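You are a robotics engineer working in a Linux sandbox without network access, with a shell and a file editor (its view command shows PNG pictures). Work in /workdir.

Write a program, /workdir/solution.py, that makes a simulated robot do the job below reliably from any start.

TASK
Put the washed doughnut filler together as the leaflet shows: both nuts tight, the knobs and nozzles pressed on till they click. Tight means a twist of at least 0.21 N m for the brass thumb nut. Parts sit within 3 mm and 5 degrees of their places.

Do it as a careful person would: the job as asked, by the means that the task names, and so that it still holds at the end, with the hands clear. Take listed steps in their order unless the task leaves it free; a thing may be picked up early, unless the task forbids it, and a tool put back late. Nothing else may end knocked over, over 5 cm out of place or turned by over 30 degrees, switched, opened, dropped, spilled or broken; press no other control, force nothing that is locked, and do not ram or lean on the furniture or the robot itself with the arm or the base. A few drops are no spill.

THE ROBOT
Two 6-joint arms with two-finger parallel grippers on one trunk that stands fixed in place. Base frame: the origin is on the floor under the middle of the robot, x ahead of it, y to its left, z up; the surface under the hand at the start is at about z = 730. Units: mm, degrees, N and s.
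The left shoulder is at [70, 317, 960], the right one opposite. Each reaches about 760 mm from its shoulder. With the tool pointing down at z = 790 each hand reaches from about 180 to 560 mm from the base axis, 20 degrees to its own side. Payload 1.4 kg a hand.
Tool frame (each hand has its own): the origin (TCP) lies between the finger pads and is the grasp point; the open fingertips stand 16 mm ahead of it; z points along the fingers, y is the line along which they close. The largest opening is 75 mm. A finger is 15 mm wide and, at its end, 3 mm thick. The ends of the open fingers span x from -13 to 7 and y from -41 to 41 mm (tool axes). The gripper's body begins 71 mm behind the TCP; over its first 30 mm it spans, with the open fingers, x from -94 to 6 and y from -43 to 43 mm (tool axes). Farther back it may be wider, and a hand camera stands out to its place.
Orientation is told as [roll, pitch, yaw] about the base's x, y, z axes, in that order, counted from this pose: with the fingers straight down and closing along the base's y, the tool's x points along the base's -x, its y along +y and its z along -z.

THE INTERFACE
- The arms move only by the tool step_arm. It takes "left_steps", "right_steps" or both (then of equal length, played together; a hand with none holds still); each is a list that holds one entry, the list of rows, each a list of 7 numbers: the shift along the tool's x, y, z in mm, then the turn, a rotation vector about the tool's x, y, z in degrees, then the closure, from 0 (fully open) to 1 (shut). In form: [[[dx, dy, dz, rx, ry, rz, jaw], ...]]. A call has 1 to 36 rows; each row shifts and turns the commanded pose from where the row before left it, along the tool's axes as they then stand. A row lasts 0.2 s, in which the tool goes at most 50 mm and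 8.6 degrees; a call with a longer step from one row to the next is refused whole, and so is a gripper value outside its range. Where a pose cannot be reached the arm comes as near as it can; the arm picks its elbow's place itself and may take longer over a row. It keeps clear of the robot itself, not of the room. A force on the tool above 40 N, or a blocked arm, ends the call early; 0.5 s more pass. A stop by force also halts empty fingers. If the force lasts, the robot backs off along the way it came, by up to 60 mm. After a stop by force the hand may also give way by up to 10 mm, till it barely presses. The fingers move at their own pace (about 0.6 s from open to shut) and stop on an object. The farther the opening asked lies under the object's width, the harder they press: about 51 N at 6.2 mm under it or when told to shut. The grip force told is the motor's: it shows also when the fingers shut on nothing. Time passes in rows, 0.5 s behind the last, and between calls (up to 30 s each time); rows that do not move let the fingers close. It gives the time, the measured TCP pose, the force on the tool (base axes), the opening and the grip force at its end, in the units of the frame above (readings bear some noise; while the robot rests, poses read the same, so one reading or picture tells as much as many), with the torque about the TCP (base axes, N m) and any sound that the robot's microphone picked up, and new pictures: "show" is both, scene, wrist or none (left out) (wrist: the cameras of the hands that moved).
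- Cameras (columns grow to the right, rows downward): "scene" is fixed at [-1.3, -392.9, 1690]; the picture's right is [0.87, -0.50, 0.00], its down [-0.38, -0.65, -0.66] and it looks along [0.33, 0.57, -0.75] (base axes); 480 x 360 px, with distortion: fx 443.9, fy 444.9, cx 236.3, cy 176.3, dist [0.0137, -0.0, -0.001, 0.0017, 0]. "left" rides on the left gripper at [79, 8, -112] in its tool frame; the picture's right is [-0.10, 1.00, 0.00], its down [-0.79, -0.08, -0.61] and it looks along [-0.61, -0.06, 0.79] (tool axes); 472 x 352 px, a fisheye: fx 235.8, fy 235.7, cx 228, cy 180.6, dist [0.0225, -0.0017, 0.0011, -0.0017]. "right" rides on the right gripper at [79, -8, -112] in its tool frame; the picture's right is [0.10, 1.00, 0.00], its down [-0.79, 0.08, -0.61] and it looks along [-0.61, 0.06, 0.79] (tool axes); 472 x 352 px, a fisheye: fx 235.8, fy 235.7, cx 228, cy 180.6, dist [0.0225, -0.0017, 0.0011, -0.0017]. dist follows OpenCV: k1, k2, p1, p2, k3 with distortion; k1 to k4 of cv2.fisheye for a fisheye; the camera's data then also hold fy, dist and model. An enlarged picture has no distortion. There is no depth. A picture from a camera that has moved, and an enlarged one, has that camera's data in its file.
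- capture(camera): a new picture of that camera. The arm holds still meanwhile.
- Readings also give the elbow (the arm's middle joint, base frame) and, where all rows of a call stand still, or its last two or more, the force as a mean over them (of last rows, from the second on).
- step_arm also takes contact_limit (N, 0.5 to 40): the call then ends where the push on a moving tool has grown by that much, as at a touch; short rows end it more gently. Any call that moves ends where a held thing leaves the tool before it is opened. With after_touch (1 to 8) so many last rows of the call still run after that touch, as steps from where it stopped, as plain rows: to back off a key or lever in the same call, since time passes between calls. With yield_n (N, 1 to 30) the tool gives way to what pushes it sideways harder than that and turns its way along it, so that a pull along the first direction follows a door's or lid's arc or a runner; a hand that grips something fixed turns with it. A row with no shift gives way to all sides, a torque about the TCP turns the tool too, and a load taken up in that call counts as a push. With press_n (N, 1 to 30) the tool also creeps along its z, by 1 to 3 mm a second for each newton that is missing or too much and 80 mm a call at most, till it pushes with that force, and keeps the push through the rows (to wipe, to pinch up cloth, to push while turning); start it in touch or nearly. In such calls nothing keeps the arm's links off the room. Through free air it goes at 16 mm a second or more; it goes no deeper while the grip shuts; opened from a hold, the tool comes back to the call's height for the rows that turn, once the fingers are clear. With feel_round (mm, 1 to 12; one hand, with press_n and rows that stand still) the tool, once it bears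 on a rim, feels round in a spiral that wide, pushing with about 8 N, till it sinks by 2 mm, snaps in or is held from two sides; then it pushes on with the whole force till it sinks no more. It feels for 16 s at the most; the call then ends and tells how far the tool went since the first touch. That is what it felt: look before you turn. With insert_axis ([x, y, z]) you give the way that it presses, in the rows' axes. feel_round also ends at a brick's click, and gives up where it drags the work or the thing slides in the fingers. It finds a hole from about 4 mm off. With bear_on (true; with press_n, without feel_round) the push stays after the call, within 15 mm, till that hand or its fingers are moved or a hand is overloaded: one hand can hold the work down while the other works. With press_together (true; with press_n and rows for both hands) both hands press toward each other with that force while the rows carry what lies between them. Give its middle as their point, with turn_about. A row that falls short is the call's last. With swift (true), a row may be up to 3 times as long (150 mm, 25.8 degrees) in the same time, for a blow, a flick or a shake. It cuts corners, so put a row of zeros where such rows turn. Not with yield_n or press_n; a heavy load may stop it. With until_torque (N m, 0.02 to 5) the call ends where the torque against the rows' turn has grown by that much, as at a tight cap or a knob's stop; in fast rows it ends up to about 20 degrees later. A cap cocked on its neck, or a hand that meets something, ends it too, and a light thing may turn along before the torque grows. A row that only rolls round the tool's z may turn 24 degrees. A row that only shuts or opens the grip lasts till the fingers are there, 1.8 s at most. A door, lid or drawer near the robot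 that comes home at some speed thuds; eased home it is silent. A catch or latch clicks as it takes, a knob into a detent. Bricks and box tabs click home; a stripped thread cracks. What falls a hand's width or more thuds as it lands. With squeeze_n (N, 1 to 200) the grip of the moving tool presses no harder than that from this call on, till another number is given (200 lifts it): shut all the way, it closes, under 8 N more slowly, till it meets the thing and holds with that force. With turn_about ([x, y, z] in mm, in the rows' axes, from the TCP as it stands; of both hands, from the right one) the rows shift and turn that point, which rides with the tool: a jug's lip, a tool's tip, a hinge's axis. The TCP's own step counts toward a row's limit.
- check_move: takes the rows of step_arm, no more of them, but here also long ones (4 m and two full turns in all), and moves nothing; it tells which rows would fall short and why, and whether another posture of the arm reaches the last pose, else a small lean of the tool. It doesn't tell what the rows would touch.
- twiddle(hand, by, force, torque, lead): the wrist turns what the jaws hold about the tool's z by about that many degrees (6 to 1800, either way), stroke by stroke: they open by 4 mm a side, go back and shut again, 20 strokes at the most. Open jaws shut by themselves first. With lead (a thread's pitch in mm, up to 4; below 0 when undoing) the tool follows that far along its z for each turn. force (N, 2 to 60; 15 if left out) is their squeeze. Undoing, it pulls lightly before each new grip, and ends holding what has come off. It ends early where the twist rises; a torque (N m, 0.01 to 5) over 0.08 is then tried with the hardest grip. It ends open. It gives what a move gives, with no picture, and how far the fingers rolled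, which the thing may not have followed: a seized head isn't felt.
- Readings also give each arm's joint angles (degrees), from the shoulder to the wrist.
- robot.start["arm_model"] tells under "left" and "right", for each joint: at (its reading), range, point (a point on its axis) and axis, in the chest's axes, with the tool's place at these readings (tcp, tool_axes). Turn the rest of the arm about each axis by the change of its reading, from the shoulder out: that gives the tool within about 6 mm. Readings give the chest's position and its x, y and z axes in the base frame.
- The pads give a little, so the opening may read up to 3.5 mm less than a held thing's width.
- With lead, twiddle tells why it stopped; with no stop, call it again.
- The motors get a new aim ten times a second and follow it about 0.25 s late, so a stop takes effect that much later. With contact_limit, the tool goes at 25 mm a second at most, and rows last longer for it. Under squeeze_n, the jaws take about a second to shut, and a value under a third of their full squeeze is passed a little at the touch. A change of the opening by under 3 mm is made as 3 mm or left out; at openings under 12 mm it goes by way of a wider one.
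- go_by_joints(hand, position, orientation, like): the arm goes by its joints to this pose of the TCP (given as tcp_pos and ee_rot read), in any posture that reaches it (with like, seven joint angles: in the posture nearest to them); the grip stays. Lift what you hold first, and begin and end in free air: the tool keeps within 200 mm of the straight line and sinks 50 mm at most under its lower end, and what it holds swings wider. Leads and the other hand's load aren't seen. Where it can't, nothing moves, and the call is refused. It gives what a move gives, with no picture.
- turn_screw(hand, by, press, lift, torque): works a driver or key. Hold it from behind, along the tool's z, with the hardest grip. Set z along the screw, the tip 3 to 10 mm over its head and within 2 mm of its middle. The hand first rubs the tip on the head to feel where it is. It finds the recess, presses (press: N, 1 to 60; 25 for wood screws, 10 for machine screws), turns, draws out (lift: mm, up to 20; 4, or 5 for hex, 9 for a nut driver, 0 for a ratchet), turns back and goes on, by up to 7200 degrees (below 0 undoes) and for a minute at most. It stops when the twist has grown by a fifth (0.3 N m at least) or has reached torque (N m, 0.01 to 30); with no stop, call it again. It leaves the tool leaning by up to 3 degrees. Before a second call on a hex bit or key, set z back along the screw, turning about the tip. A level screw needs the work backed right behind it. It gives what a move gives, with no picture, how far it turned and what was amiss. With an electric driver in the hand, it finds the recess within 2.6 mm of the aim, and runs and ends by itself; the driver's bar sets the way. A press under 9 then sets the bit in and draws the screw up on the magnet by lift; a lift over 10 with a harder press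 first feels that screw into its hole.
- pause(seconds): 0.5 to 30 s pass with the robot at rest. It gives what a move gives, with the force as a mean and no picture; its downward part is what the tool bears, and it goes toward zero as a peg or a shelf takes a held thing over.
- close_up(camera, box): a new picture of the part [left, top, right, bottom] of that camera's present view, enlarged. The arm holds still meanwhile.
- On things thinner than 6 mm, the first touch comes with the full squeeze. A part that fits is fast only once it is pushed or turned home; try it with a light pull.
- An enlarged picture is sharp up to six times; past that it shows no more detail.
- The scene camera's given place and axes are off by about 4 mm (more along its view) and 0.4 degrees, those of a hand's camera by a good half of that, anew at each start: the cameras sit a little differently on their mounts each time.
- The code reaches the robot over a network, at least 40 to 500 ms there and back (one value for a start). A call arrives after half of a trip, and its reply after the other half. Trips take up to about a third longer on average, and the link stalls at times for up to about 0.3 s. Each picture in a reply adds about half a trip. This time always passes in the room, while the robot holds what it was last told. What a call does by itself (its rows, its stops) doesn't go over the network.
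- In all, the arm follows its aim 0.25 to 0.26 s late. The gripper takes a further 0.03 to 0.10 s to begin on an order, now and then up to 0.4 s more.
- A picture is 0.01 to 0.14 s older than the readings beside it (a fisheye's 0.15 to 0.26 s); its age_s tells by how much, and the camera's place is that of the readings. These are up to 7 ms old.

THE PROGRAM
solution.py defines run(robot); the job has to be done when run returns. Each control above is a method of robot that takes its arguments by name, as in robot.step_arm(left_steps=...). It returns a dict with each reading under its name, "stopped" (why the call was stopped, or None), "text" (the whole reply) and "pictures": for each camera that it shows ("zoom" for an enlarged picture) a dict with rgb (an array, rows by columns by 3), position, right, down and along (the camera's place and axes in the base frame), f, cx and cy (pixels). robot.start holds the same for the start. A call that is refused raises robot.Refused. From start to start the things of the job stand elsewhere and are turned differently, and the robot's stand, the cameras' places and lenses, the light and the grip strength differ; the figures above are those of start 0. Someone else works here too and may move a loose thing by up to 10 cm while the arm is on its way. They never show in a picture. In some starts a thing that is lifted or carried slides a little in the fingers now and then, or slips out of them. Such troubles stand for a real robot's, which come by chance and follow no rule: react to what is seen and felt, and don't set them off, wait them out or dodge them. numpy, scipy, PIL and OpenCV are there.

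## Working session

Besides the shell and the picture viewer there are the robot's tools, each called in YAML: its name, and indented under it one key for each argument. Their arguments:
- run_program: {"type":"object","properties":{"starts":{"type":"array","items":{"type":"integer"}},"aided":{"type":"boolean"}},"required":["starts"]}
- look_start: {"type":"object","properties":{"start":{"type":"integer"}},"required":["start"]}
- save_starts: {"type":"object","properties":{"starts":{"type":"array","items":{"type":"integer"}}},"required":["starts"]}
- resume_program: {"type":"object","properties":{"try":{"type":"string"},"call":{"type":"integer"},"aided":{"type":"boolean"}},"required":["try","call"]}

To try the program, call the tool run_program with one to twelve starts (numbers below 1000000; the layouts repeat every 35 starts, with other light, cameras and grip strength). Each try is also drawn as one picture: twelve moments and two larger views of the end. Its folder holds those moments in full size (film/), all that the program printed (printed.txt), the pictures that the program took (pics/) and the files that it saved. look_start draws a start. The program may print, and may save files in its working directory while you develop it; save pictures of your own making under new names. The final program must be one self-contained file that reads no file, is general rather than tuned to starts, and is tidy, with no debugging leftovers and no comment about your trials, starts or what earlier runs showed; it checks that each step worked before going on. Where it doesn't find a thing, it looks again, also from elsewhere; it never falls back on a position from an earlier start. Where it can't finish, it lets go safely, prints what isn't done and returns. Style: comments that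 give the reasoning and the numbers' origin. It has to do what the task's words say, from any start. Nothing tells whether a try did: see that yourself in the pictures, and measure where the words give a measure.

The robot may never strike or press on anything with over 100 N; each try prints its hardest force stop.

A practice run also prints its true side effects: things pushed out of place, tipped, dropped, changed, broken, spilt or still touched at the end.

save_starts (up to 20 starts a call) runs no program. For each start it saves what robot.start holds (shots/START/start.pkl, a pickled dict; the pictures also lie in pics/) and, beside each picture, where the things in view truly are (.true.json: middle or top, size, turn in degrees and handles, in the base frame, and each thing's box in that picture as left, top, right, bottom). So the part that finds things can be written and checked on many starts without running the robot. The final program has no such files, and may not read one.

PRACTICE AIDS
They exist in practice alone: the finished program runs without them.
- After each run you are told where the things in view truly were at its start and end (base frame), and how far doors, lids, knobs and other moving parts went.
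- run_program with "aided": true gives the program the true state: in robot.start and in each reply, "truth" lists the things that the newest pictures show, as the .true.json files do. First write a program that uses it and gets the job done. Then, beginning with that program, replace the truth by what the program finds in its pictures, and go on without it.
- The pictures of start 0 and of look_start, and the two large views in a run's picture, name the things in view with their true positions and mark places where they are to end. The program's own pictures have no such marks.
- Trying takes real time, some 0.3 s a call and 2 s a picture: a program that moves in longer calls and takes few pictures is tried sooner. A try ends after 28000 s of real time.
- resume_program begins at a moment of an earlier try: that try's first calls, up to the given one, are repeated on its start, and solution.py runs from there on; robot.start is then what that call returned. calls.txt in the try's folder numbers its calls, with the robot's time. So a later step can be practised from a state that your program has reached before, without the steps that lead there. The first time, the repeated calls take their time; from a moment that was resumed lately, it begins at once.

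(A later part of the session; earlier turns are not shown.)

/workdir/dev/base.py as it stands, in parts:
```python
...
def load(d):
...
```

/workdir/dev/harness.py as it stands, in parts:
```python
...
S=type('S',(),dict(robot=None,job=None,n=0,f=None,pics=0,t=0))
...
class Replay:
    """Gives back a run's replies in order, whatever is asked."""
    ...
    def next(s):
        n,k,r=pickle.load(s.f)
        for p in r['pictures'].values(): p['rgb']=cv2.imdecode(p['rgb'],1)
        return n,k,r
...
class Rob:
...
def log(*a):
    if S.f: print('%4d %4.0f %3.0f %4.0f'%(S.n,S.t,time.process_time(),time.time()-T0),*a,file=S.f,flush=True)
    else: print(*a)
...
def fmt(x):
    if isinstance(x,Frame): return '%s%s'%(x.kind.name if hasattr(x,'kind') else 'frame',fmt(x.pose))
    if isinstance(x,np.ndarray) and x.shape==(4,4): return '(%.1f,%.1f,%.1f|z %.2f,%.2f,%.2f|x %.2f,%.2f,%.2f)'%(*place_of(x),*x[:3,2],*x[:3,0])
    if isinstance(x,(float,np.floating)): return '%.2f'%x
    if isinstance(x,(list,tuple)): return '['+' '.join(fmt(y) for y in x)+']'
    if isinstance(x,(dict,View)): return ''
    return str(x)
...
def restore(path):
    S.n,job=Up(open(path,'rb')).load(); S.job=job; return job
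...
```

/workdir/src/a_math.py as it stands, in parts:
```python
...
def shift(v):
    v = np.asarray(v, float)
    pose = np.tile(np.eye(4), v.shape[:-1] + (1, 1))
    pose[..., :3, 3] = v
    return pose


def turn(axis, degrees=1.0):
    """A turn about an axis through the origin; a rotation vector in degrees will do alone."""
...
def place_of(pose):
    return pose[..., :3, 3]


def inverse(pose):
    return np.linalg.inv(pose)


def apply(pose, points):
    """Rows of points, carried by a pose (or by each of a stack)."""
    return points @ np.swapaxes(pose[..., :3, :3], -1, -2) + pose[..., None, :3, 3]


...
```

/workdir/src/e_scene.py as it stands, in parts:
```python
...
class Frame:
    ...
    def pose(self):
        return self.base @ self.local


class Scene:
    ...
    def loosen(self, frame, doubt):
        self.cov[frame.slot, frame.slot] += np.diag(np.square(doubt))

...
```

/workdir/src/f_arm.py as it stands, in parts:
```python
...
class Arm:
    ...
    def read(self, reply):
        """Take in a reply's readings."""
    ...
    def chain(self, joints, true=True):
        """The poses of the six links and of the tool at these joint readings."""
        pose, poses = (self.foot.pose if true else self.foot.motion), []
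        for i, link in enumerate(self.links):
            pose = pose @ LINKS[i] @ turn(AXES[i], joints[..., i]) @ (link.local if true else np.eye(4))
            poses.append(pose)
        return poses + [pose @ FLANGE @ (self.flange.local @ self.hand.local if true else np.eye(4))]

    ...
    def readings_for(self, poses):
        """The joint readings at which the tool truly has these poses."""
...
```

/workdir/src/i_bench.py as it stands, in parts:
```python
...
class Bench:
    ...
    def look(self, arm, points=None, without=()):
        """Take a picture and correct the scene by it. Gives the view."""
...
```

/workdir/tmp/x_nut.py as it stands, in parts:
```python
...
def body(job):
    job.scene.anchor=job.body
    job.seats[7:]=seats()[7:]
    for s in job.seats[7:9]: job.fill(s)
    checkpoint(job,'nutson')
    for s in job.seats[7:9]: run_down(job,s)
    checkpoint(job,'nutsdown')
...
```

```bash
cd /workdir; cat dev/harness.py dev/res.py dev/core.py dev/load.py tmp/sh.py; cat tmp/x_nut.py; cat solution.py; ls runs shots
```

```text
"""Runs the sources with logging and checkpoints; resumes from a checkpoint when the robot starts mid-way."""
import os; os.environ['OMP_NUM_THREADS']='1'; os.environ['OPENBLAS_NUM_THREADS']='1'
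import sys,glob,pickle,time,traceback,json,shutil
import numpy as np, cv2
cv2.setNumThreads(1)
np.set_printoptions(precision=2,suppress=True,linewidth=200)
T0=time.time()
def P(v,k): return v
for f in sorted(glob.glob('/workdir/src/*.py')): exec(compile(open(f).read(),f,'exec'))
G=dict(globals())
IDS={id(v):('g',k) for k,v in G.items() if isinstance(v,(Shape,Kind)) or k in('LEVEL','LEANING','SEATED')}
for k,v in G.items():
    if isinstance(v,Kind): IDS[id(v.shape)]=('s',k)
S=type('S',(),dict(robot=None,job=None,n=0,f=None,pics=0,t=0))
class Pk(pickle.Pickler):
    def persistent_id(s,o):
        if isinstance(o,Rob): return ('r',0)
        if isinstance(o,Grasp):
            for k,v in G.items():
                if isinstance(v,Kind) and any(o is g for g in grasps_of(v)): return ('gr',(k,grasps_of(v).index(o)))
        return IDS.get(id(o))
class Up(pickle.Unpickler):
    def persistent_load(s,p): return S.robot if p[0]=='r' else G[p[1]] if p[0]=='g' else grasps_of(G[p[1][0]])[p[1][1]] if p[0]=='gr' else G[p[1]].shape
class Replay:
    """Gives back a run's replies in order, whatever is asked."""
    Refused=KeyError
    def __init__(s,d): s.f=open(d+'/log.pkl','rb'); s.start=s.next()[2]
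    def next(s):
        n,k,r=pickle.load(s.f)
        for p in r['pictures'].values(): p['rgb']=cv2.imdecode(p['rgb'],1)
        return n,k,r
    def __getattr__(s,n):
        def f(**k):
            m,_,r=s.next(); assert m==n,(m,n); return r
        return f
def replay(d,ck=None):
    """A job on a replayed run, from its start or from a checkpoint of that same run."""
    d=glob.glob('/workdir/runs/'+d)[0]; rp=Replay(d); S.robot=Rob(rp); S.n=0
    if ck is None: S.job=Job(S.robot); return S.job
    job=restore(d+'/ck_%s.pkl'%ck); first=int(open(d+'/dev.log').readline().split()[0]) if rp.start.get('time_s',1)>0 else 0
    for _ in range(S.n-first): pickle.load(rp.f)
    return job
class Rob:
    def __init__(s,r):
        s.r=r; s.start=r.start; s.Refused=r.Refused; s.f=None if isinstance(r,Replay) else open('log.pkl','wb'); s.dump('start',{},r.start)
    def dump(s,n,k,r):
        if not s.f: return
        r=dict(r); r['pictures']={c:{**p,'rgb':cv2.imencode('.png',p['rgb'])[1]} for c,p in r.get('pictures',{}).items()}
        pickle.dump((n,k,r),s.f); s.f.flush()
    def __getattr__(s,n):
        def f(**k):
            r=getattr(s.r,n)(**k); s.dump(n,k,r); S.n+=1; S.t=r.get('time_s',S.t)
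            o={a:b for a,b in k.items() if not a.endswith('_steps') and a not in('camera','box','squeeze_n','position','orientation','hand','swift','until_torque')}
            if o or r.get('stopped'): log('  call',n,o,'STOP' if r.get('stopped') else '',r.get('stopped') or '',extra(r))
            elif n=='step_arm' and extra(r).split(' F=')[0].strip(' |'): log('  call',n,extra(r))
            return r
        return f
def extra(r):
    skip=('time_s','left_','right_','chest','left joints','right joints','stopped')
    h='left'
    return ' | '.join(l for l in r['text'].split('\n') if not l.startswith(skip))+(' F=%s T=%s w=%s'%(r.get(h+'_mean force',r.get(h+'_contact_force')),r.get(h+'_wrist_torque'),r.get(h+'_grip_width')) if 'time_s' in r else '')
def log(*a):
    if S.f: print('%4d %4.0f %3.0f %4.0f'%(S.n,S.t,time.process_time(),time.time()-T0),*a,file=S.f,flush=True)
    else: print(*a)
def overlay(view,scene,things,sc=2,im=None,col=(0,255,0)):
    if im is None:
        im=cv2.resize(view.image,None,fx=sc,fy=sc,interpolation=cv2.INTER_CUBIC); m=cv2.resize(view.clear,None,fx=sc,fy=sc,interpolation=0)==0; im[m]=im[m]*.8+[0,0,30]
    if not things: return im
    sol=scene.solids(things)+[s for t in things for s in t.shape.solids_at(t.pose)]
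    for t,m in zip(things,scene.samples(view,things,sol)):
        if not m.any(): continue
        p,tg=(a[m] for a in t.shape.outline(t.pose,view.eye)); u,al,ac=view.lines(p,tg)
        for a,b in zip(u,al):
            q=(a+.5)*sc-.5; cv2.line(im,tuple(np.round((q-1.2*b)*16).astype(int)),tuple(np.round((q+1.2*b)*16).astype(int)),col,1,cv2.LINE_AA,4)
    return im
def fmt(x):
    if isinstance(x,Frame): return '%s%s'%(x.kind.name if hasattr(x,'kind') else 'frame',fmt(x.pose))
    if isinstance(x,np.ndarray) and x.shape==(4,4): return '(%.1f,%.1f,%.1f|z %.2f,%.2f,%.2f|x %.2f,%.2f,%.2f)'%(*place_of(x),*x[:3,2],*x[:3,0])
    if isinstance(x,(float,np.floating)): return '%.2f'%x
    if isinstance(x,(list,tuple)): return '['+' '.join(fmt(y) for y in x)+']'
    if isinstance(x,(dict,View)): return ''
    return str(x)
def snap(view,things,tag=''):
    if not S.f: return
    os.makedirs('ov',exist_ok=True)
    cv2.imwrite('ov/%04d%s.jpg'%(S.n,tag),overlay(view,S.job.scene,things,1.5)[...,::-1],[1,88])
def note(what,*a):
    if what=='look':
        arm,view,things,m,e=a; snap(view,things); log('  look',arm.side[0],'f%d'%view.focal[0],'%.2f of %d'%(m/(e+1e-9),e)); return
    if what=='inspect':
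        snap(a[-1],[Frame(None,a[2],None,a[0].shape)],'i'); log(what,a[0].kind.name,fmt(a[1]),fmt(a[2])); return
    if what=='view': snap(a[0],a[1],'v'); return
    log(what,*[fmt(x) for x in a])
def checkpoint(job,name):
    for v in job.views: v.maps={}
    views=job.views
    if name!='prepared': job.views=[]
    with open('ck_%s.pkl'%name,'wb') as f: Pk(f).dump((S.n,job))
    job.views=views
    r=job.left.reply
    json.dump([S.n,S.t,r['left_tcp_pos']],open('ck_%s.json'%name,'w'))
    log('CHECKPOINT',name,'call',S.n)
def restore(path):
    S.n,job=Up(open(path,'rb')).load(); S.job=job; return job
def run(robot,body):
    S.robot=robot=Rob(robot); S.f=open('dev.log','w'); job=None
    if robot.start.get('time_s',1)>0:
        want=json.load(open('/workdir/dev/resume.json')); start=os.getcwd().split('start')[-1].split('_')[0]
        job=restore(want[start]); log('resumed',want[start])
    try:
        if job is None:
            job=S.job=Job(robot); job.prepare(); checkpoint(job,'prepared')
        body(job)
    except Exception:
        log(traceback.format_exc()); print(traceback.format_exc()[-400:])
import sys,json,glob,os
# res.py run checkpoint : point the harness at a checkpoint; prints the call number
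d=glob.glob('/workdir/runs/'+sys.argv[1])[0]; p='/workdir/dev/resume.json'
c=json.load(open(p)) if os.path.exists(p) else {}
c[d.split('start')[-1].split('_')[0]]=d+'/ck_%s.pkl'%sys.argv[2]; json.dump(c,open(p,'w'))
print(os.path.basename(d),'call',json.load(open(d+'/ck_%s.json'%sys.argv[2]))[0])
import sys; sys.path.insert(0,'/workdir/dev'); sys.path.insert(0,'/workdir')
exec(open('/workdir/src/a_math.py').read()); exec(open('/workdir/src/b_shape.py').read())
DIM=dict(H=75.6,bx=32.6,by=119.6,bz=36,sr=19.2,ir=11.7,iz=72,hz=135,hx0=54.6,hx1=119.8,hy=82.5,baz=6,bax0=-42,bax1=110,bay=125,
 st=102,str=4,stz=162,sgz=54,sgr=5.5,sgx=53,flr=10,flx=36.5,px0=-25,px1=98,py=100,pz=32,
 lz=20,lx0=-85,lx1=205,ly=87.5,lhx=-60,lhr=7,lpx=75,lpr=19.9,kr=12,kz=42,ktr=10,ktz=45,pr=13.5,ptz=100,psr=3.5,psz=124,ring1=25,ring2=31,
 rz=10,rx0=-140,rx1=140,ry0=-85,ry1=158,ph=14.5,ps=102,phr=4.8,bh=4.5,nx=-93,nx2=42,nb=35,nr=11,nc=15,nc2=5,ntr=4,nt=-35,ntt=-28,ny1=74,ny2=129,nz=20)
def models(p):
    b=Shape(6); b.box((-p['bx'],p['bx']),(-p['by'],p['by']),(p['bz'],p['H']),(p['bz'],p['H']),True)
    b.box((p['bax0'],p['bax1']),(-p['bay'],p['bay']),(0,p['baz']),(p['baz'],))
    b.box((p['px0'],p['px1']),(-p['py'],p['py']),(6,p['pz']),(p['pz'],6))
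    b.box((30,112),(-72,72),(30,72)); b.box((60,115),(-77,77),(70,110)); b.box((p['hx0'],p['hx1']),(-p['hy'],p['hy']),(110,p['hz']),(p['hz'],))
    for y in (-55,0,55):
        b.ring((0,y,p['H']),p['sr'])
        b.lathe([(p['flr'],p['bx'],p['flr'],p['flx']),(p['sgr'],p['flx'],p['sgr'],p['sgx'])],[(p['flr'],p['flx']),(p['sgr']-1,p['sgx']+1.5)],shift((0,y,p['sgz']))@turn(Y,-90))
    for y in (-p['st'],p['st']): b.lathe([(p['str'],p['H'],p['str'],p['stz'])],[(p['str']-.5,p['stz'])],shift((0,y,0)))
    l=Shape(6); l.box((p['lx0'],p['lx1']),(-p['ly'],p['ly']),(0,p['lz']),(p['lz'],))
    for y in (-55,0,55):
        l.ring((p['lhx'],y,p['lz']),p['lhr']); l.ring((p['lpx'],y,p['lz']),p['lpr'])
        l.lathe([(p['kr'],22,p['kr'],p['kz'])],[(p['kr'],p['kz'])],shift((0,y,0)))
        l.lathe([(p['pr'],20,p['pr'],p['ptz']),(p['psr'],p['ptz'],p['psr'],p['psz'])],[(p['pr'],p['ptz']),(p['psr']-.7,125)],shift((165,y,0)))
    r=Shape(6); r.box((p['rx0'],p['rx1']),(p['ry0'],p['ry1']),(0,p['rz']),(p['rz'],))
    r.box((-118,118),(-25,25),(24,36),(36,)); r.box((-75,75),(-81,-55),(24,36),(36,))
    for x in (-55,0,55): r.ring((x,0,36),p['ph']); r.ring((x,-68,36),p['bh'])
    for x in (-p['ps'],p['ps']): r.ring((x,0,36),p['phr'])
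    for x,y in ((p['nx'],p['ny1']),(p['nx'],p['ny2']),(p['nx2'],p['ny2'])):
        r.lathe([(p['ntr'],p['ntt'],p['ntr'],p['nc2']),(p['ntr'],p['nc2'],p['nr'],p['nc']),(p['nr'],p['nc'],p['nr'],p['nb'])],[(p['nr'],p['nb']),(3,-35)],shift((x,y,p['nz']))@turn(Y,90))
    return b,l,r
import os; os.environ['OMP_NUM_THREADS']='1'; os.environ['OPENBLAS_NUM_THREADS']='1'
import sys,glob,pickle,time; sys.path[:0]=['/workdir/dev','/workdir']
import numpy as np, cv2
from base import load as loadlog
from tools import sheet
np.set_printoptions(precision=2,suppress=True,linewidth=200)
PV={}; PD={}
def P(v,k): PD[k]=v; return PV.get(k,v)
for f in sorted(glob.glob('/workdir/src/*.py')): exec(compile(open(f).read(),f,'exec'))
def overlay(view,scene,things,sc=2,im=None,col=(0,255,0)):
    if im is None:
        im=cv2.resize(view.image,None,fx=sc,fy=sc,interpolation=cv2.INTER_CUBIC); m=cv2.resize(view.clear,None,fx=sc,fy=sc,interpolation=0)==0; im[m]=im[m]*.7+[0,0,30]
    if not things: return im
    sol=scene.solids(things)+[s for t in things for s in t.shape.solids_at(t.pose)]
    for t,m in zip(things,scene.samples(view,things,sol)):
        if not m.any(): continue
        p,tg=(a[m] for a in t.shape.outline(t.pose,view.eye)); u,al,ac=view.lines(p,tg)
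        for a,b in zip(u,al):
            q=(a+.5)*sc-.5; cv2.line(im,tuple(np.round((q-1.2*b)*16).astype(int)),tuple(np.round((q+1.2*b)*16).astype(int)),col,1,cv2.LINE_AA,4)
    return im
class Fake:
    def __init__(s,start): s.start=start
import sys,glob,cv2,numpy as np
# sh.py run first last [cols] [scale]
run=glob.glob('/workdir/runs/%03d_start%s'%(int(sys.argv[1].split(':')[0]),(sys.argv[1].split(':')+['*'])[1]))[0]
sel=sys.argv[2]
fs=sorted(glob.glob(run+'/ov/*.jpg'))
def keep(f):
    b=f.split('/')[-1][:-4]; n=int(b[:4])
    if sel=='i': return b.endswith('i')
    for p in sel.split(','):
        a=p.split('-')
        if int(a[0])<=n<=int(a[-1]): return True
fs=[f for f in fs if keep(f)]
cols=int(sys.argv[3]) if len(sys.argv)>3 else 3; w=int(sys.argv[4]) if len(sys.argv)>4 else 500
ims=[]
for f in fs:
    im=cv2.imread(f); s=w/im.shape[1]; im=cv2.resize(im,None,fx=s,fy=s,interpolation=cv2.INTER_AREA); im=cv2.convertScaleAbs(im,alpha=1.25)
    cv2.putText(im,f.split('/')[-1][:-4],(4,16),0,.55,(0,255,255),2); ims.append(im)
h=max(i.shape[0] for i in ims); ims=[np.pad(i,((0,h-i.shape[0]),(0,w-i.shape[1]),(0,0))) for i in ims]
while len(ims)%cols: ims.append(ims[0]*0)
cv2.imwrite('/workdir/tmp/s.png',np.vstack([np.hstack(ims[i:i+cols]) for i in range(0,len(ims),cols)]))
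import sys; sys.path.insert(0,'/workdir/dev')
import harness as H
from harness import *
def rolled(job,seat,rolls,heights):
    arm=job.left; centre=job.above(seat,0)
    facing=np.degrees(np.arctan2(*(place_of(centre)-arm.shoulder)[1::-1]))-turn_of(centre)[2]
    return centre@shift(np.multiply.outer(np.add(heights,12),Z))@turn(Z,facing-np.asarray(rolls))@DOWN
def roll_of(job,seat): return turn_of(inverse(rolled(job,seat,0,0))@job.left.hand.pose)[2]
def see(job,seat,h):
    arm=job.left; part=seat.part
    job.scene.set_down(part,job.above(seat,h),(.2,.2,2,.5,.5,0))
    job.look(arm); job.look(arm,apply(part.pose,part.shape.hull)); o=job.offset(part,seat); log('seen',h,o); return o[2]
def run_down(job,seat):
    arm=job.left; h=0
    arm.grip(42)
    arm.travel(rolled(job,seat,-90,h+25)); see(job,seat,h)
    arm.glide(rolled(job,seat,-90,h))
    r=np.linspace(-90,90,19)
    for i in range(12):
        arm.grip(0,12); w=arm.opening
        j=arm.readings_for(rolled(job,seat,r,h-(r+90)/360*1.25))
        try: arm.steer(j+arm.sag()+arm.give(-1.5*Z,place_of(seat.part.pose)),100,swift=True,until_torque=0.2)
        except Mishap as e: log('stop',e)
        h-=.625
        log(i,'w',w,arm.opening,place_of(inverse(job.above(seat,h))@arm.hand.pose),roll_of(job,seat),arm.reply['left_wrist_torque'],arm.reply['left_contact_force'])
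        arm.grip(42)
        if i==11: see(job,seat,h)
        arm.follow(arm.readings_for(rolled(job,seat,r[::-1],h)),100,swift=True)
    see(job,seat,h); seat.h=h
    arm.glide(rolled(job,seat,-90,h+35))
def body(job):
    job.scene.anchor=job.body
    job.seats[7:]=seats()[7:]
    for s in job.seats[7:9]: job.fill(s)
    checkpoint(job,'nutson')
    for s in job.seats[7:9]: run_down(job,s)
    checkpoint(job,'nutsdown')
def run(robot): H.run(robot,body)
import sys; sys.path.insert(0,'/workdir/dev')
import harness as H
from harness import *
def body(job):
    arm=job.left; job.park(arm); out=[]
    def probe(ps):
        ps=np.array([arm.chain(arm.aims,False)[-1]]+ps); st=inverse(ps[:-1])@ps[1:]
        rows=np.column_stack([place_of(st),turn_of(st),[0.5]*len(st)])
        try: t=arm.robot.r.check_move(left_steps=[rows.tolist()])['text']
        except Exception as e: t=str(e)
        out.append((ps,t))
    for tilt in (0,10,15,20,25,30,40):
      for x in (200,250,280,300,315):
        for roll in (0,25):
            probe([shift((x,100,z))@turn(X,roll)@turn(Y,-tilt)@DOWN for z in range(880,745,-4)])
    for tilt in (0,10,15,20,25):
      for y in (200,250,280,310,350):
            probe([shift((x,y,800))@turn(Y,-tilt)@DOWN for x in range(340,170,-5)])
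    for yaw in (-90,-60,60,90):
      for y in (100,300,450):
        for z in (750,800):
            probe([shift((x,y,z))@turn(Z,yaw+np.degrees(np.arctan2(y-300,200)))@DOWN for x in range(320,150,-5)])
    pickle.dump(out,open('probe.pkl','wb'))
def run(robot): H.run(robot,body)
runs:
002_start1
003_start0
005_start0
005_start14
005_start7
005_start9
006_start0
006_start10
006_start13
006_start3
006_start5
006_start7
007_start16
007_start51
008_start3
009_start1
009_start11
009_start12
009_start16
009_start2
009_start4
009_start7
009_start8
010_start0
011_start0
012_start0
013_start0
014_start0
015_start0
016_start0
017_start1
017_start4
018_start4
019_start4
020_start4
021_start4
022_start4
023_start4
024_start4
025_start4
026_start4

shots:
0
1
10
11
12
13
14
15
16
17
18
19
2
3
35
36
37
38
39
4
40
41
42
43
44
45
46
47
48
49
5
50
51
52
53
54
6
7
8
9
```

```bash
cd /workdir; ls shots/4 shots/4/pics runs/024_start4 runs/024_start4/film; python - <<'E'
import json,glob
for s in range(20):
    th={}
    for f in glob.glob(f'shots/{s}/**/*.true.json',recursive=True)+glob.glob(f'shots/{s+35}/**/*.true.json',recursive=True):
        d=json.load(open(f))
        for t in (d['things'] if isinstance(d,dict) else d): th[t['name']]=t
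    if s==4: print([ (k,v.get('centre'),v.get('size')) for k,v in th.items()][:40]); print(list(th.values())[0])
E
```

```text
runs/024_start4:
calls.txt
dev.log
film
film.png
log.pkl
ov
pics
printed.txt
solution.py

runs/024_start4/film:
00_746s.png
01_786s.png
02_786s.png
03_828s.png
04_873s.png
05_920s.png
06_920s.png
07_969s.png
08_1021s.png
09_1075s.png
10_1075s.png
11_1115s.png

shots/4:
pics
start.pkl

shots/4/pics:
000_left.json
000_left.png
000_left.true.json
000_right.json
000_right.png
000_right.true.json
000_scene.json
000_scene.png
000_scene.true.json
[('red valve ball', [324.0, 617.0, 739.0], [19.0, 19.0, 19.0]), ('steel barrel', [232.0, 350.0, 760.0], [36.0, 36.0, 60.0]), ('white piston', [479.0, 435.0, 796.0], [27.0, 27.0, 119.0]), ('grey clamp plate', [372.0, -106.0, 760.0], [236.0, 50.0, 12.0]), ('red press bar', [382.0, -173.0, 760.0], [150.0, 26.0, 12.0]), ('black knob', [314.0, 440.0, 762.0], [24.0, 24.0, 25.0]), ('white nozzle', [261.0, 8.0, 750.0], [22.0, 22.0, 70.0])]
{'name': 'red valve ball', 'centre': [324.0, 617.0, 739.0], 'size': [19.0, 19.0, 19.0], 'yaw': 177.0, 'tilt': 0, 'foot_top_z': [730.0, 749.0], 'box': [258, 142, 268, 152]}
```

View /workdir/start0/pics/000_scene.png

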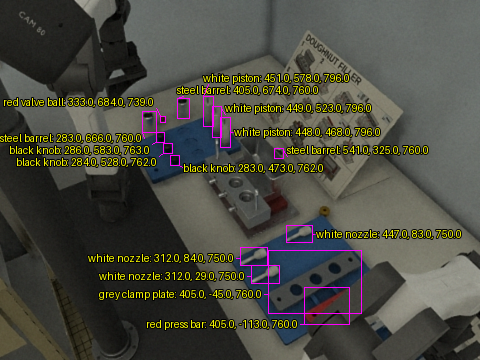

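```bash
cd /workdir; python - <<'E'
import json,glob
for s in range(20):
    th={}
    for f in glob.glob(f'shots/{s}/**/*.true.json',recursive=True)+glob.glob(f'shots/{s+35}/**/*.true.json',recursive=True):
        d=json.load(open(f))
        for t in (d['things'] if isinstance(d,dict) else d): th[(t['name'],tuple(round(c/4) for c in t['centre']))]=t
    out={}
    for (n,_),t in th.items():
        n=n.split()[-1]
        if n in('piston','knob'): 
            out[n]=out.get(n,[])[:0]+['%d,%d'%tuple(t['centre'][:2])]; continue
        out.setdefault(n,[]).append('%d,%d,%d'%(t['centre'][0],t['centre'][1],t['centre'][2]-730)+('/t%d'%t['tilt'] if t.get('tilt') and n not in('nozzle','ball') else '')+('/y%d'%t['yaw'] if n=='plate' else ''))
    print(s,'|'.join(k[:3]+':'+' '.join(v) for k,v in sorted(out.items())))
E
cat runs/024_start4/printed.txt | head -20; cut -c1-220 runs/024_start4/dev.log | head -30
```

```text
0 bal:333,684,9 497,623,9 489,669,9|bar:405,-113,30|bar:405,674,30 541,325,30 283,666,30|kno:283,473|noz:312,29,20 312,84,20 447,83,20|pis:448,468|pla:405,-45,30/y0
1 bal:467,643,9 310,324,9 586,562,9|bar:385,-83,30|bar:617,417,30 308,380,17/t90 553,672,30|kno:318,469|noz:298,62,20 300,117,20|pis:483,471|pla:388,-16,30/y-2
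2 bal:580,451,9 415,649,9 561,358,9|bar:384,-123,30|bar:303,421,30 604,551,30 291,282,30|kno:330,470|noz:320,34,20 330,88,20|pis:495,466|pla:397,-56,30/y-11
3 bal:385,658,9 664,591,9 289,347,9|bar:416,-140,30|bar:282,601,30 413,385,30 544,683,30|kno:419,463|noz:334,9,20 339,64,20|pis:584,473|pla:422,-72,30/y-5
4 bal:497,622,9 304,204,9 324,617,9|bar:382,-173,30|bar:540,481,30 557,354,30 232,350,30|kno:314,440|noz:269,-46,20 261,8,20|pis:479,435|pla:372,-106,30/y8
5 bal:272,668,9 252,505,9 306,320,9|bar:390,-134,30|bar:541,656,30 383,429,31/t53 431,663,30|kno:355,475|noz:309,15,20 314,70,20|pis:520,475|pla:396,-67,30/y-5
6 bal:307,415,9 374,347,9 247,464,9|bar:496,-103,30|bar:260,313,30 334,253,30 591,494,30|kno:355,475|noz:375,16,20 364,70,20|pis:520,475|pla:482,-37,30/y12
7 bal:360,233,9 320,211,9 249,396,9|bar:417,-149,30|bar:347,302,30 665,452,18/t90 610,168,30|kno:377,439|noz:326,-6,20 327,49,20|pis:537,398|pla:419,-81,30/y-1
8 bal:351,617,9 219,338,9 181,515,9|bar:340,-176,30|bar:176,563,30 536,360,30 287,239,30|kno:305,425|noz:249,-33,20 249,22,20|pis:470,425|pla:341,-108,30/y-1
9 bal:348,436,9 488,439,9 284,280,9|bar:464,-103,30|bar:336,306,30 288,371,30 612,451,30|kno:355,478|noz:373,40,20 374,95,20|pis:520,489|pla:465,-35,30/y-1
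10 bal:358,683,9 259,257,9 557,521,9|bar:317,-106,30|bar:424,411,36/t21 483,443,30 270,168,30|kno:253,467|noz:236,44,20 241,99,20 375,87,20|pis:418,456|pla:323,-38,30/y-5
11 bal:613,484,9 229,413,9 301,110,9|bar:380,-159,30|bar:266,592,30 575,234,30 286,328,30|kno:360,426|noz:276,-25,20 272,30,20|pis:524,418|pla:375,-91,30/y4
12 bal:519,427,9 265,383,9 563,634,9|bar:492,-125,30|bar:367,662,30 323,442,30 386,496,46|kno:312,492|noz:382,4,20 375,59,20 509,75,20|pis:476,501|pla:484,-58,30/y7
13 bal:577,500,9 258,352,9|bar:402,-81,30|bar:437,427,30/t56 516,651,30 273,415,30|kno:355,475|noz:308,61,20 308,116,20 443,116,20|pis:520,475|pla:402,-13,30/y0
14 bal:616,538,9 233,565,9 229,278,9|bar:392,-145,30|bar:599,419,30 355,408,30 476,666,30|kno:350,467|noz:302,-1,20 303,54,20|pis:515,472|pla:394,-77,30/y-1
15 bal:292,638,9 603,408,9 271,245,9|bar:417,-141,30|bar:237,619,30 593,335,30 279,307,30|kno:355,475|noz:324,1,20 324,56,20|pis:520,475|pla:417,-73,30/y0
16 bal:390,421,9 273,184,9 582,499,9|bar:420,-111,30|bar:376,647,30 240,364,30 612,336,30|kno:355,475|noz:355,46,20 365,100,20 498,75,20|pis:520,475|pla:433,-44,30/y-11
17 bal:240,404,9 392,685,9 588,529,9|bar:486,-123,30|bar:224,654,30 611,317,30 233,548,30|kno:355,475|noz:384,12,20 380,67,20 515,76,20|pis:520,475|pla:482,-56,30/y4
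18 bal:222,330,9 607,418,9 284,361,9|bar:455,-114,30|bar:388,654,30 252,615,30 357,389,30|kno:305,446|noz:333,4,20 321,58,20 453,87,20|pis:470,449|pla:441,-48,30/y12
19 bal:331,247,9 361,329,9|bar:386,-142,30|bar:411,679,30 250,563,30 303,665,30|kno:353,476|noz:293,1,20 294,56,20 429,55,20|pis:518,472|pla:386,-74,30/y0
^^^^^^^^^^^^^^^^^^^^^^^^^^^^^^^^^^^^^^^^^^^^^^^^^^^^^^^^^^^^^^^^^^^^^^^^^^^
  File "/workdir/src/f_arm.py", line 275, in travel
    self.follow(best[1][1:], 28 if self.load else 38)
    ~~~~~~~~~~~^^^^^^^^^^^^^^^^^^^^^^^^^^^^^^^^^^^^^^
  File "/workdir/src/f_arm.py", line 227, in follow
    raise Mishap("the arm did not get where it was sent")
harness.Mishap: the arm did not get where it was sent

 634    0   1  351 resumed /workdir/runs/023_start4/ck_s15.pkl
 634    0   1  352 plan nozzle(413.8,19.1,750.8|z -0.99,-0.15,0.01|x 0.01,0.00,1.00) [inf inf 3.30] (8.2,0.0,-13.8|z -0.77,0.00,-0.64|x -0.64,0.00,0.77)
 637 1100   2  356   look l f235 0.55 of 555
 638 1100   2  357   look l f1000 0.62 of 82
 638 1100   2  357 pick nozzle(413.8,19.6,750.9|z -0.99,-0.15,0.00|x 0.00,0.00,1.00) (427.6,21.6,759.0|z 0.63,0.09,-0.77|x -0.76,-0.11,-0.64)
 639 1103   2  358 settle [-2.03  0.08  0.08 -0.34  0.19 -0.35]
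 640 1105   2  359 settle [-2.04  0.96 -1.21  0.07  0.53 -0.02]
 641 1106   2  360 settle [ 1.01 -0.37  0.81 -0.21 -0.07  0.24]
 642 1107   2  361 gripped 20.90 22.00
 644 1114   2  368   call step_arm left hand out of reach, approached as far as the arm can: row 17 (row 17: the arm would meet the robot's body; short by 4.0 mm and 0.0 degrees) F=[-1.0, 0.1, 2.8] T=[0.04, 0.02, 0.03] w
 645 1115   2  369 Traceback (most recent call last):
  File "/workdir/dev/harness.py", line 113, in run
    body(job)
    ~~~~^^^^^
  File "solution.py", line 8, in body
    if not s.part: job.fill(s); checkpoint(job,'s%02d'%i)
                   ~~~~~~~~^^^
  File "/workdir/src/j_job.py", line 180, in fill
    self.put(part, seat, grasp)
    ~~~~~~~~^^^^^^^^^^^^^^^^^^^
  File "/workdir/src/j_job.py", line 149, in put
    self.bring(part, seat, grasp)
    ~~~~~~~~~~^^^^^^^^^^^^^^^^^^^
  File "/workdir/src/j_job.py", line 96, in bring
    arm.travel(shift((seat.depth + 16) * self.above(seat, 0)[:3, 2]) @ tools[allowed][0])
    ~~~~~~~~~~^^^^^^^^^^^^^^^^^^^^^^^^^^^^^^^^^^^^^^^^^^^^^^^^^^^^^^^^^^^^^^^^^^^^^^^^^^^
  File "/workdir/src/f_arm.py", line 275, in travel
    self.follow(best[1][1:], 28 if self.load else 38)
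    ~~~~~~~~~~~^^^^^^^^^^^^^^^^^^^^^^^^^^^^^^^^^^^^^^
  File "/workdir/src/f_arm.py", line 227, in follow
```

```bash
cd /workdir; ls runs/024_start4/pics runs/024_start4/ov runs/025_start4/pics | head -30; ls tmp | head -60
```

```text
runs/024_start4/ov:
0637.jpg
0638.jpg

runs/024_start4/pics:
693_zoom.json
693_zoom.png
696_left.json
696_left.png
697_zoom.json
697_zoom.png

runs/025_start4/pics:
694_zoom.json
694_zoom.png
ba1.pkl
ba1.py
ba2.pkl
ba2.py
ba3.pkl
ba3.py
fing.py
ims.pkl
k.py
o1.txt
o2.txt
s.png
s2.png
sh.py
sol_h.py
t1.pkl
t1.py
t2.py
t3.py
t4.py
t5.py
t6.py
tr.py
tr2.py
tr3.py
v.py
x_nut.py
```

```bash
cd /workdir; cat > tmp/t7.py <<'E'
import sys; sys.path.insert(0,'/workdir/dev')
from harness import *
f=open('/workdir/runs/024_start4/log.pkl','rb'); L=[]
while True:
    try: L.append(pickle.load(f))
    except EOFError: break
ims=[cv2.imdecode(p['rgb'],1)[...,::-1] for n,k,r in L[1:] for p in r['pictures'].values()]
im=cv2.convertScaleAbs(cv2.resize(ims[1],None,fx=1.6,fy=1.6,interpolation=cv2.INTER_CUBIC),alpha=1.6)
cv2.imwrite('/workdir/tmp/s.png',im)
job=restore('/workdir/runs/023_start4/ck_s15.pkl'); a=job.left
print(fmt(job.body.pose),fmt(job.flat_tray.pose))
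for p in [job.body.pose@shift((-90,0,62)),job.flat_tray.pose@shift((-107,74,31)),job.flat_tray.pose@shift((30,129,31))]:
    t=shift(place_of(p))@turn(Y,-15)@DOWN; print(place_of(t),fmt(a.chain(a.readings_for(t),False)[-1]))
E
python tmp/t7.py
```

```text
(394.0,218.3,730.0|z -0.00,0.00,1.00|x 1.00,-0.00,0.00) (391.2,-114.8,730.3|z 0.00,-0.00,1.00|x 0.99,0.14,-0.00)
[303.96 218.43 791.96] (288.0,233.1,789.5|z 0.19,0.07,-0.98|x -0.98,0.04,-0.19)
[274.71 -56.91 761.41] (269.2,-35.4,762.0|z 0.25,0.09,-0.96|x -0.97,0.05,-0.25)
[402.4   17.18 761.4 ] (390.9,34.8,760.8|z 0.22,0.08,-0.97|x -0.97,0.04,-0.22)
```

View /workdir/tmp/s.png

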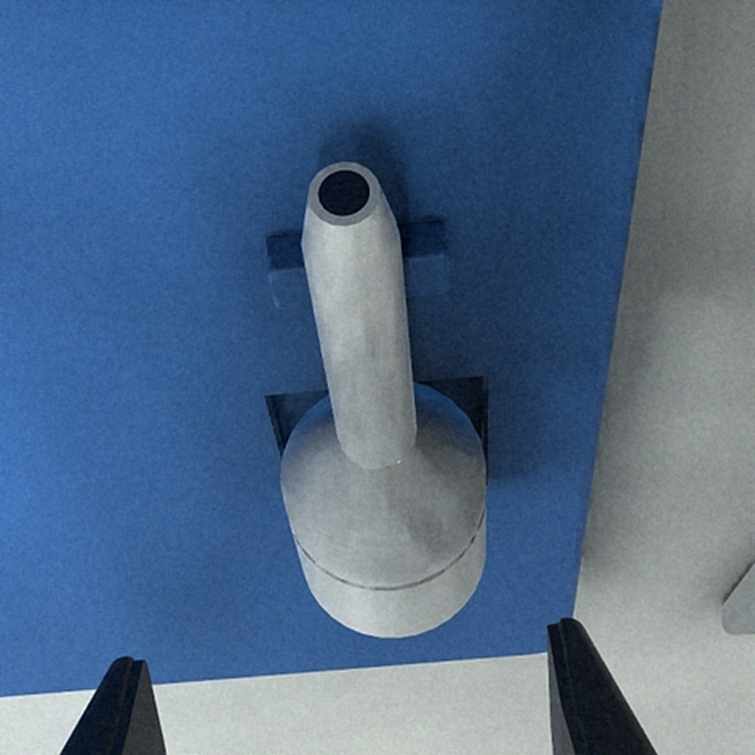

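```bash
cd /workdir; cat > tmp/t7.py <<'E'
import sys; sys.path.insert(0,'/workdir/dev')
import harness as H
from harness import *
rp=Replay('/workdir/runs/024_start4'); S.robot=Rob(rp); job=restore('/workdir/runs/023_start4/ck_s15.pkl'); a=job.left
part=[p for p in job.parts if p.kind is NOZZLE][2]
for i in range(2): a.read(rp.next()[2])
job.scene.loosen(part,(1.5,1.5,.3,.3,.3,2))
job.look(a); v=job.look(a,apply(part.pose,part.shape.hull))
T=inverse(job.flat_tray.pose)@v.pose
print(fmt(inverse(job.flat_tray.pose)@part.pose))
def bp(u,z):
    d=T[:3,:3]@np.array([*((np.array(u)+.5)/1.6-.5-v.centre)/v.focal,1]); return place_of(T)+d*(z-T[2,3])/d[2]
for u,z in (((268,237),11.7),((445,217),11.7),((267,268),16.2),((447,250),16.2),((277,305),16.2),((447,290),16.2),((265,396),11.7),((487,377),11.7)): print(u,bp(u,z))
E
python tmp/t7.py
```

```text
  look l f235 0.49 of 551
  look l f1000 0.60 of 82
(41.7,129.7,20.5|z -1.00,-0.00,0.00|x 0.00,0.00,1.00)
(268, 237) [ 24.82 121.99  11.7 ]
(445, 217) [ 24.28 137.98  11.7 ]
(267, 268) [ 22.69 121.98  16.2 ]
(447, 250) [ 22.45 137.89  16.2 ]
(277, 305) [ 28.63 122.11  16.2 ]
(447, 290) [ 28.68 137.74  16.2 ]
(265, 396) [ 53.   117.92  11.7 ]
(487, 377) [ 53.08 141.77  11.7 ]
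```

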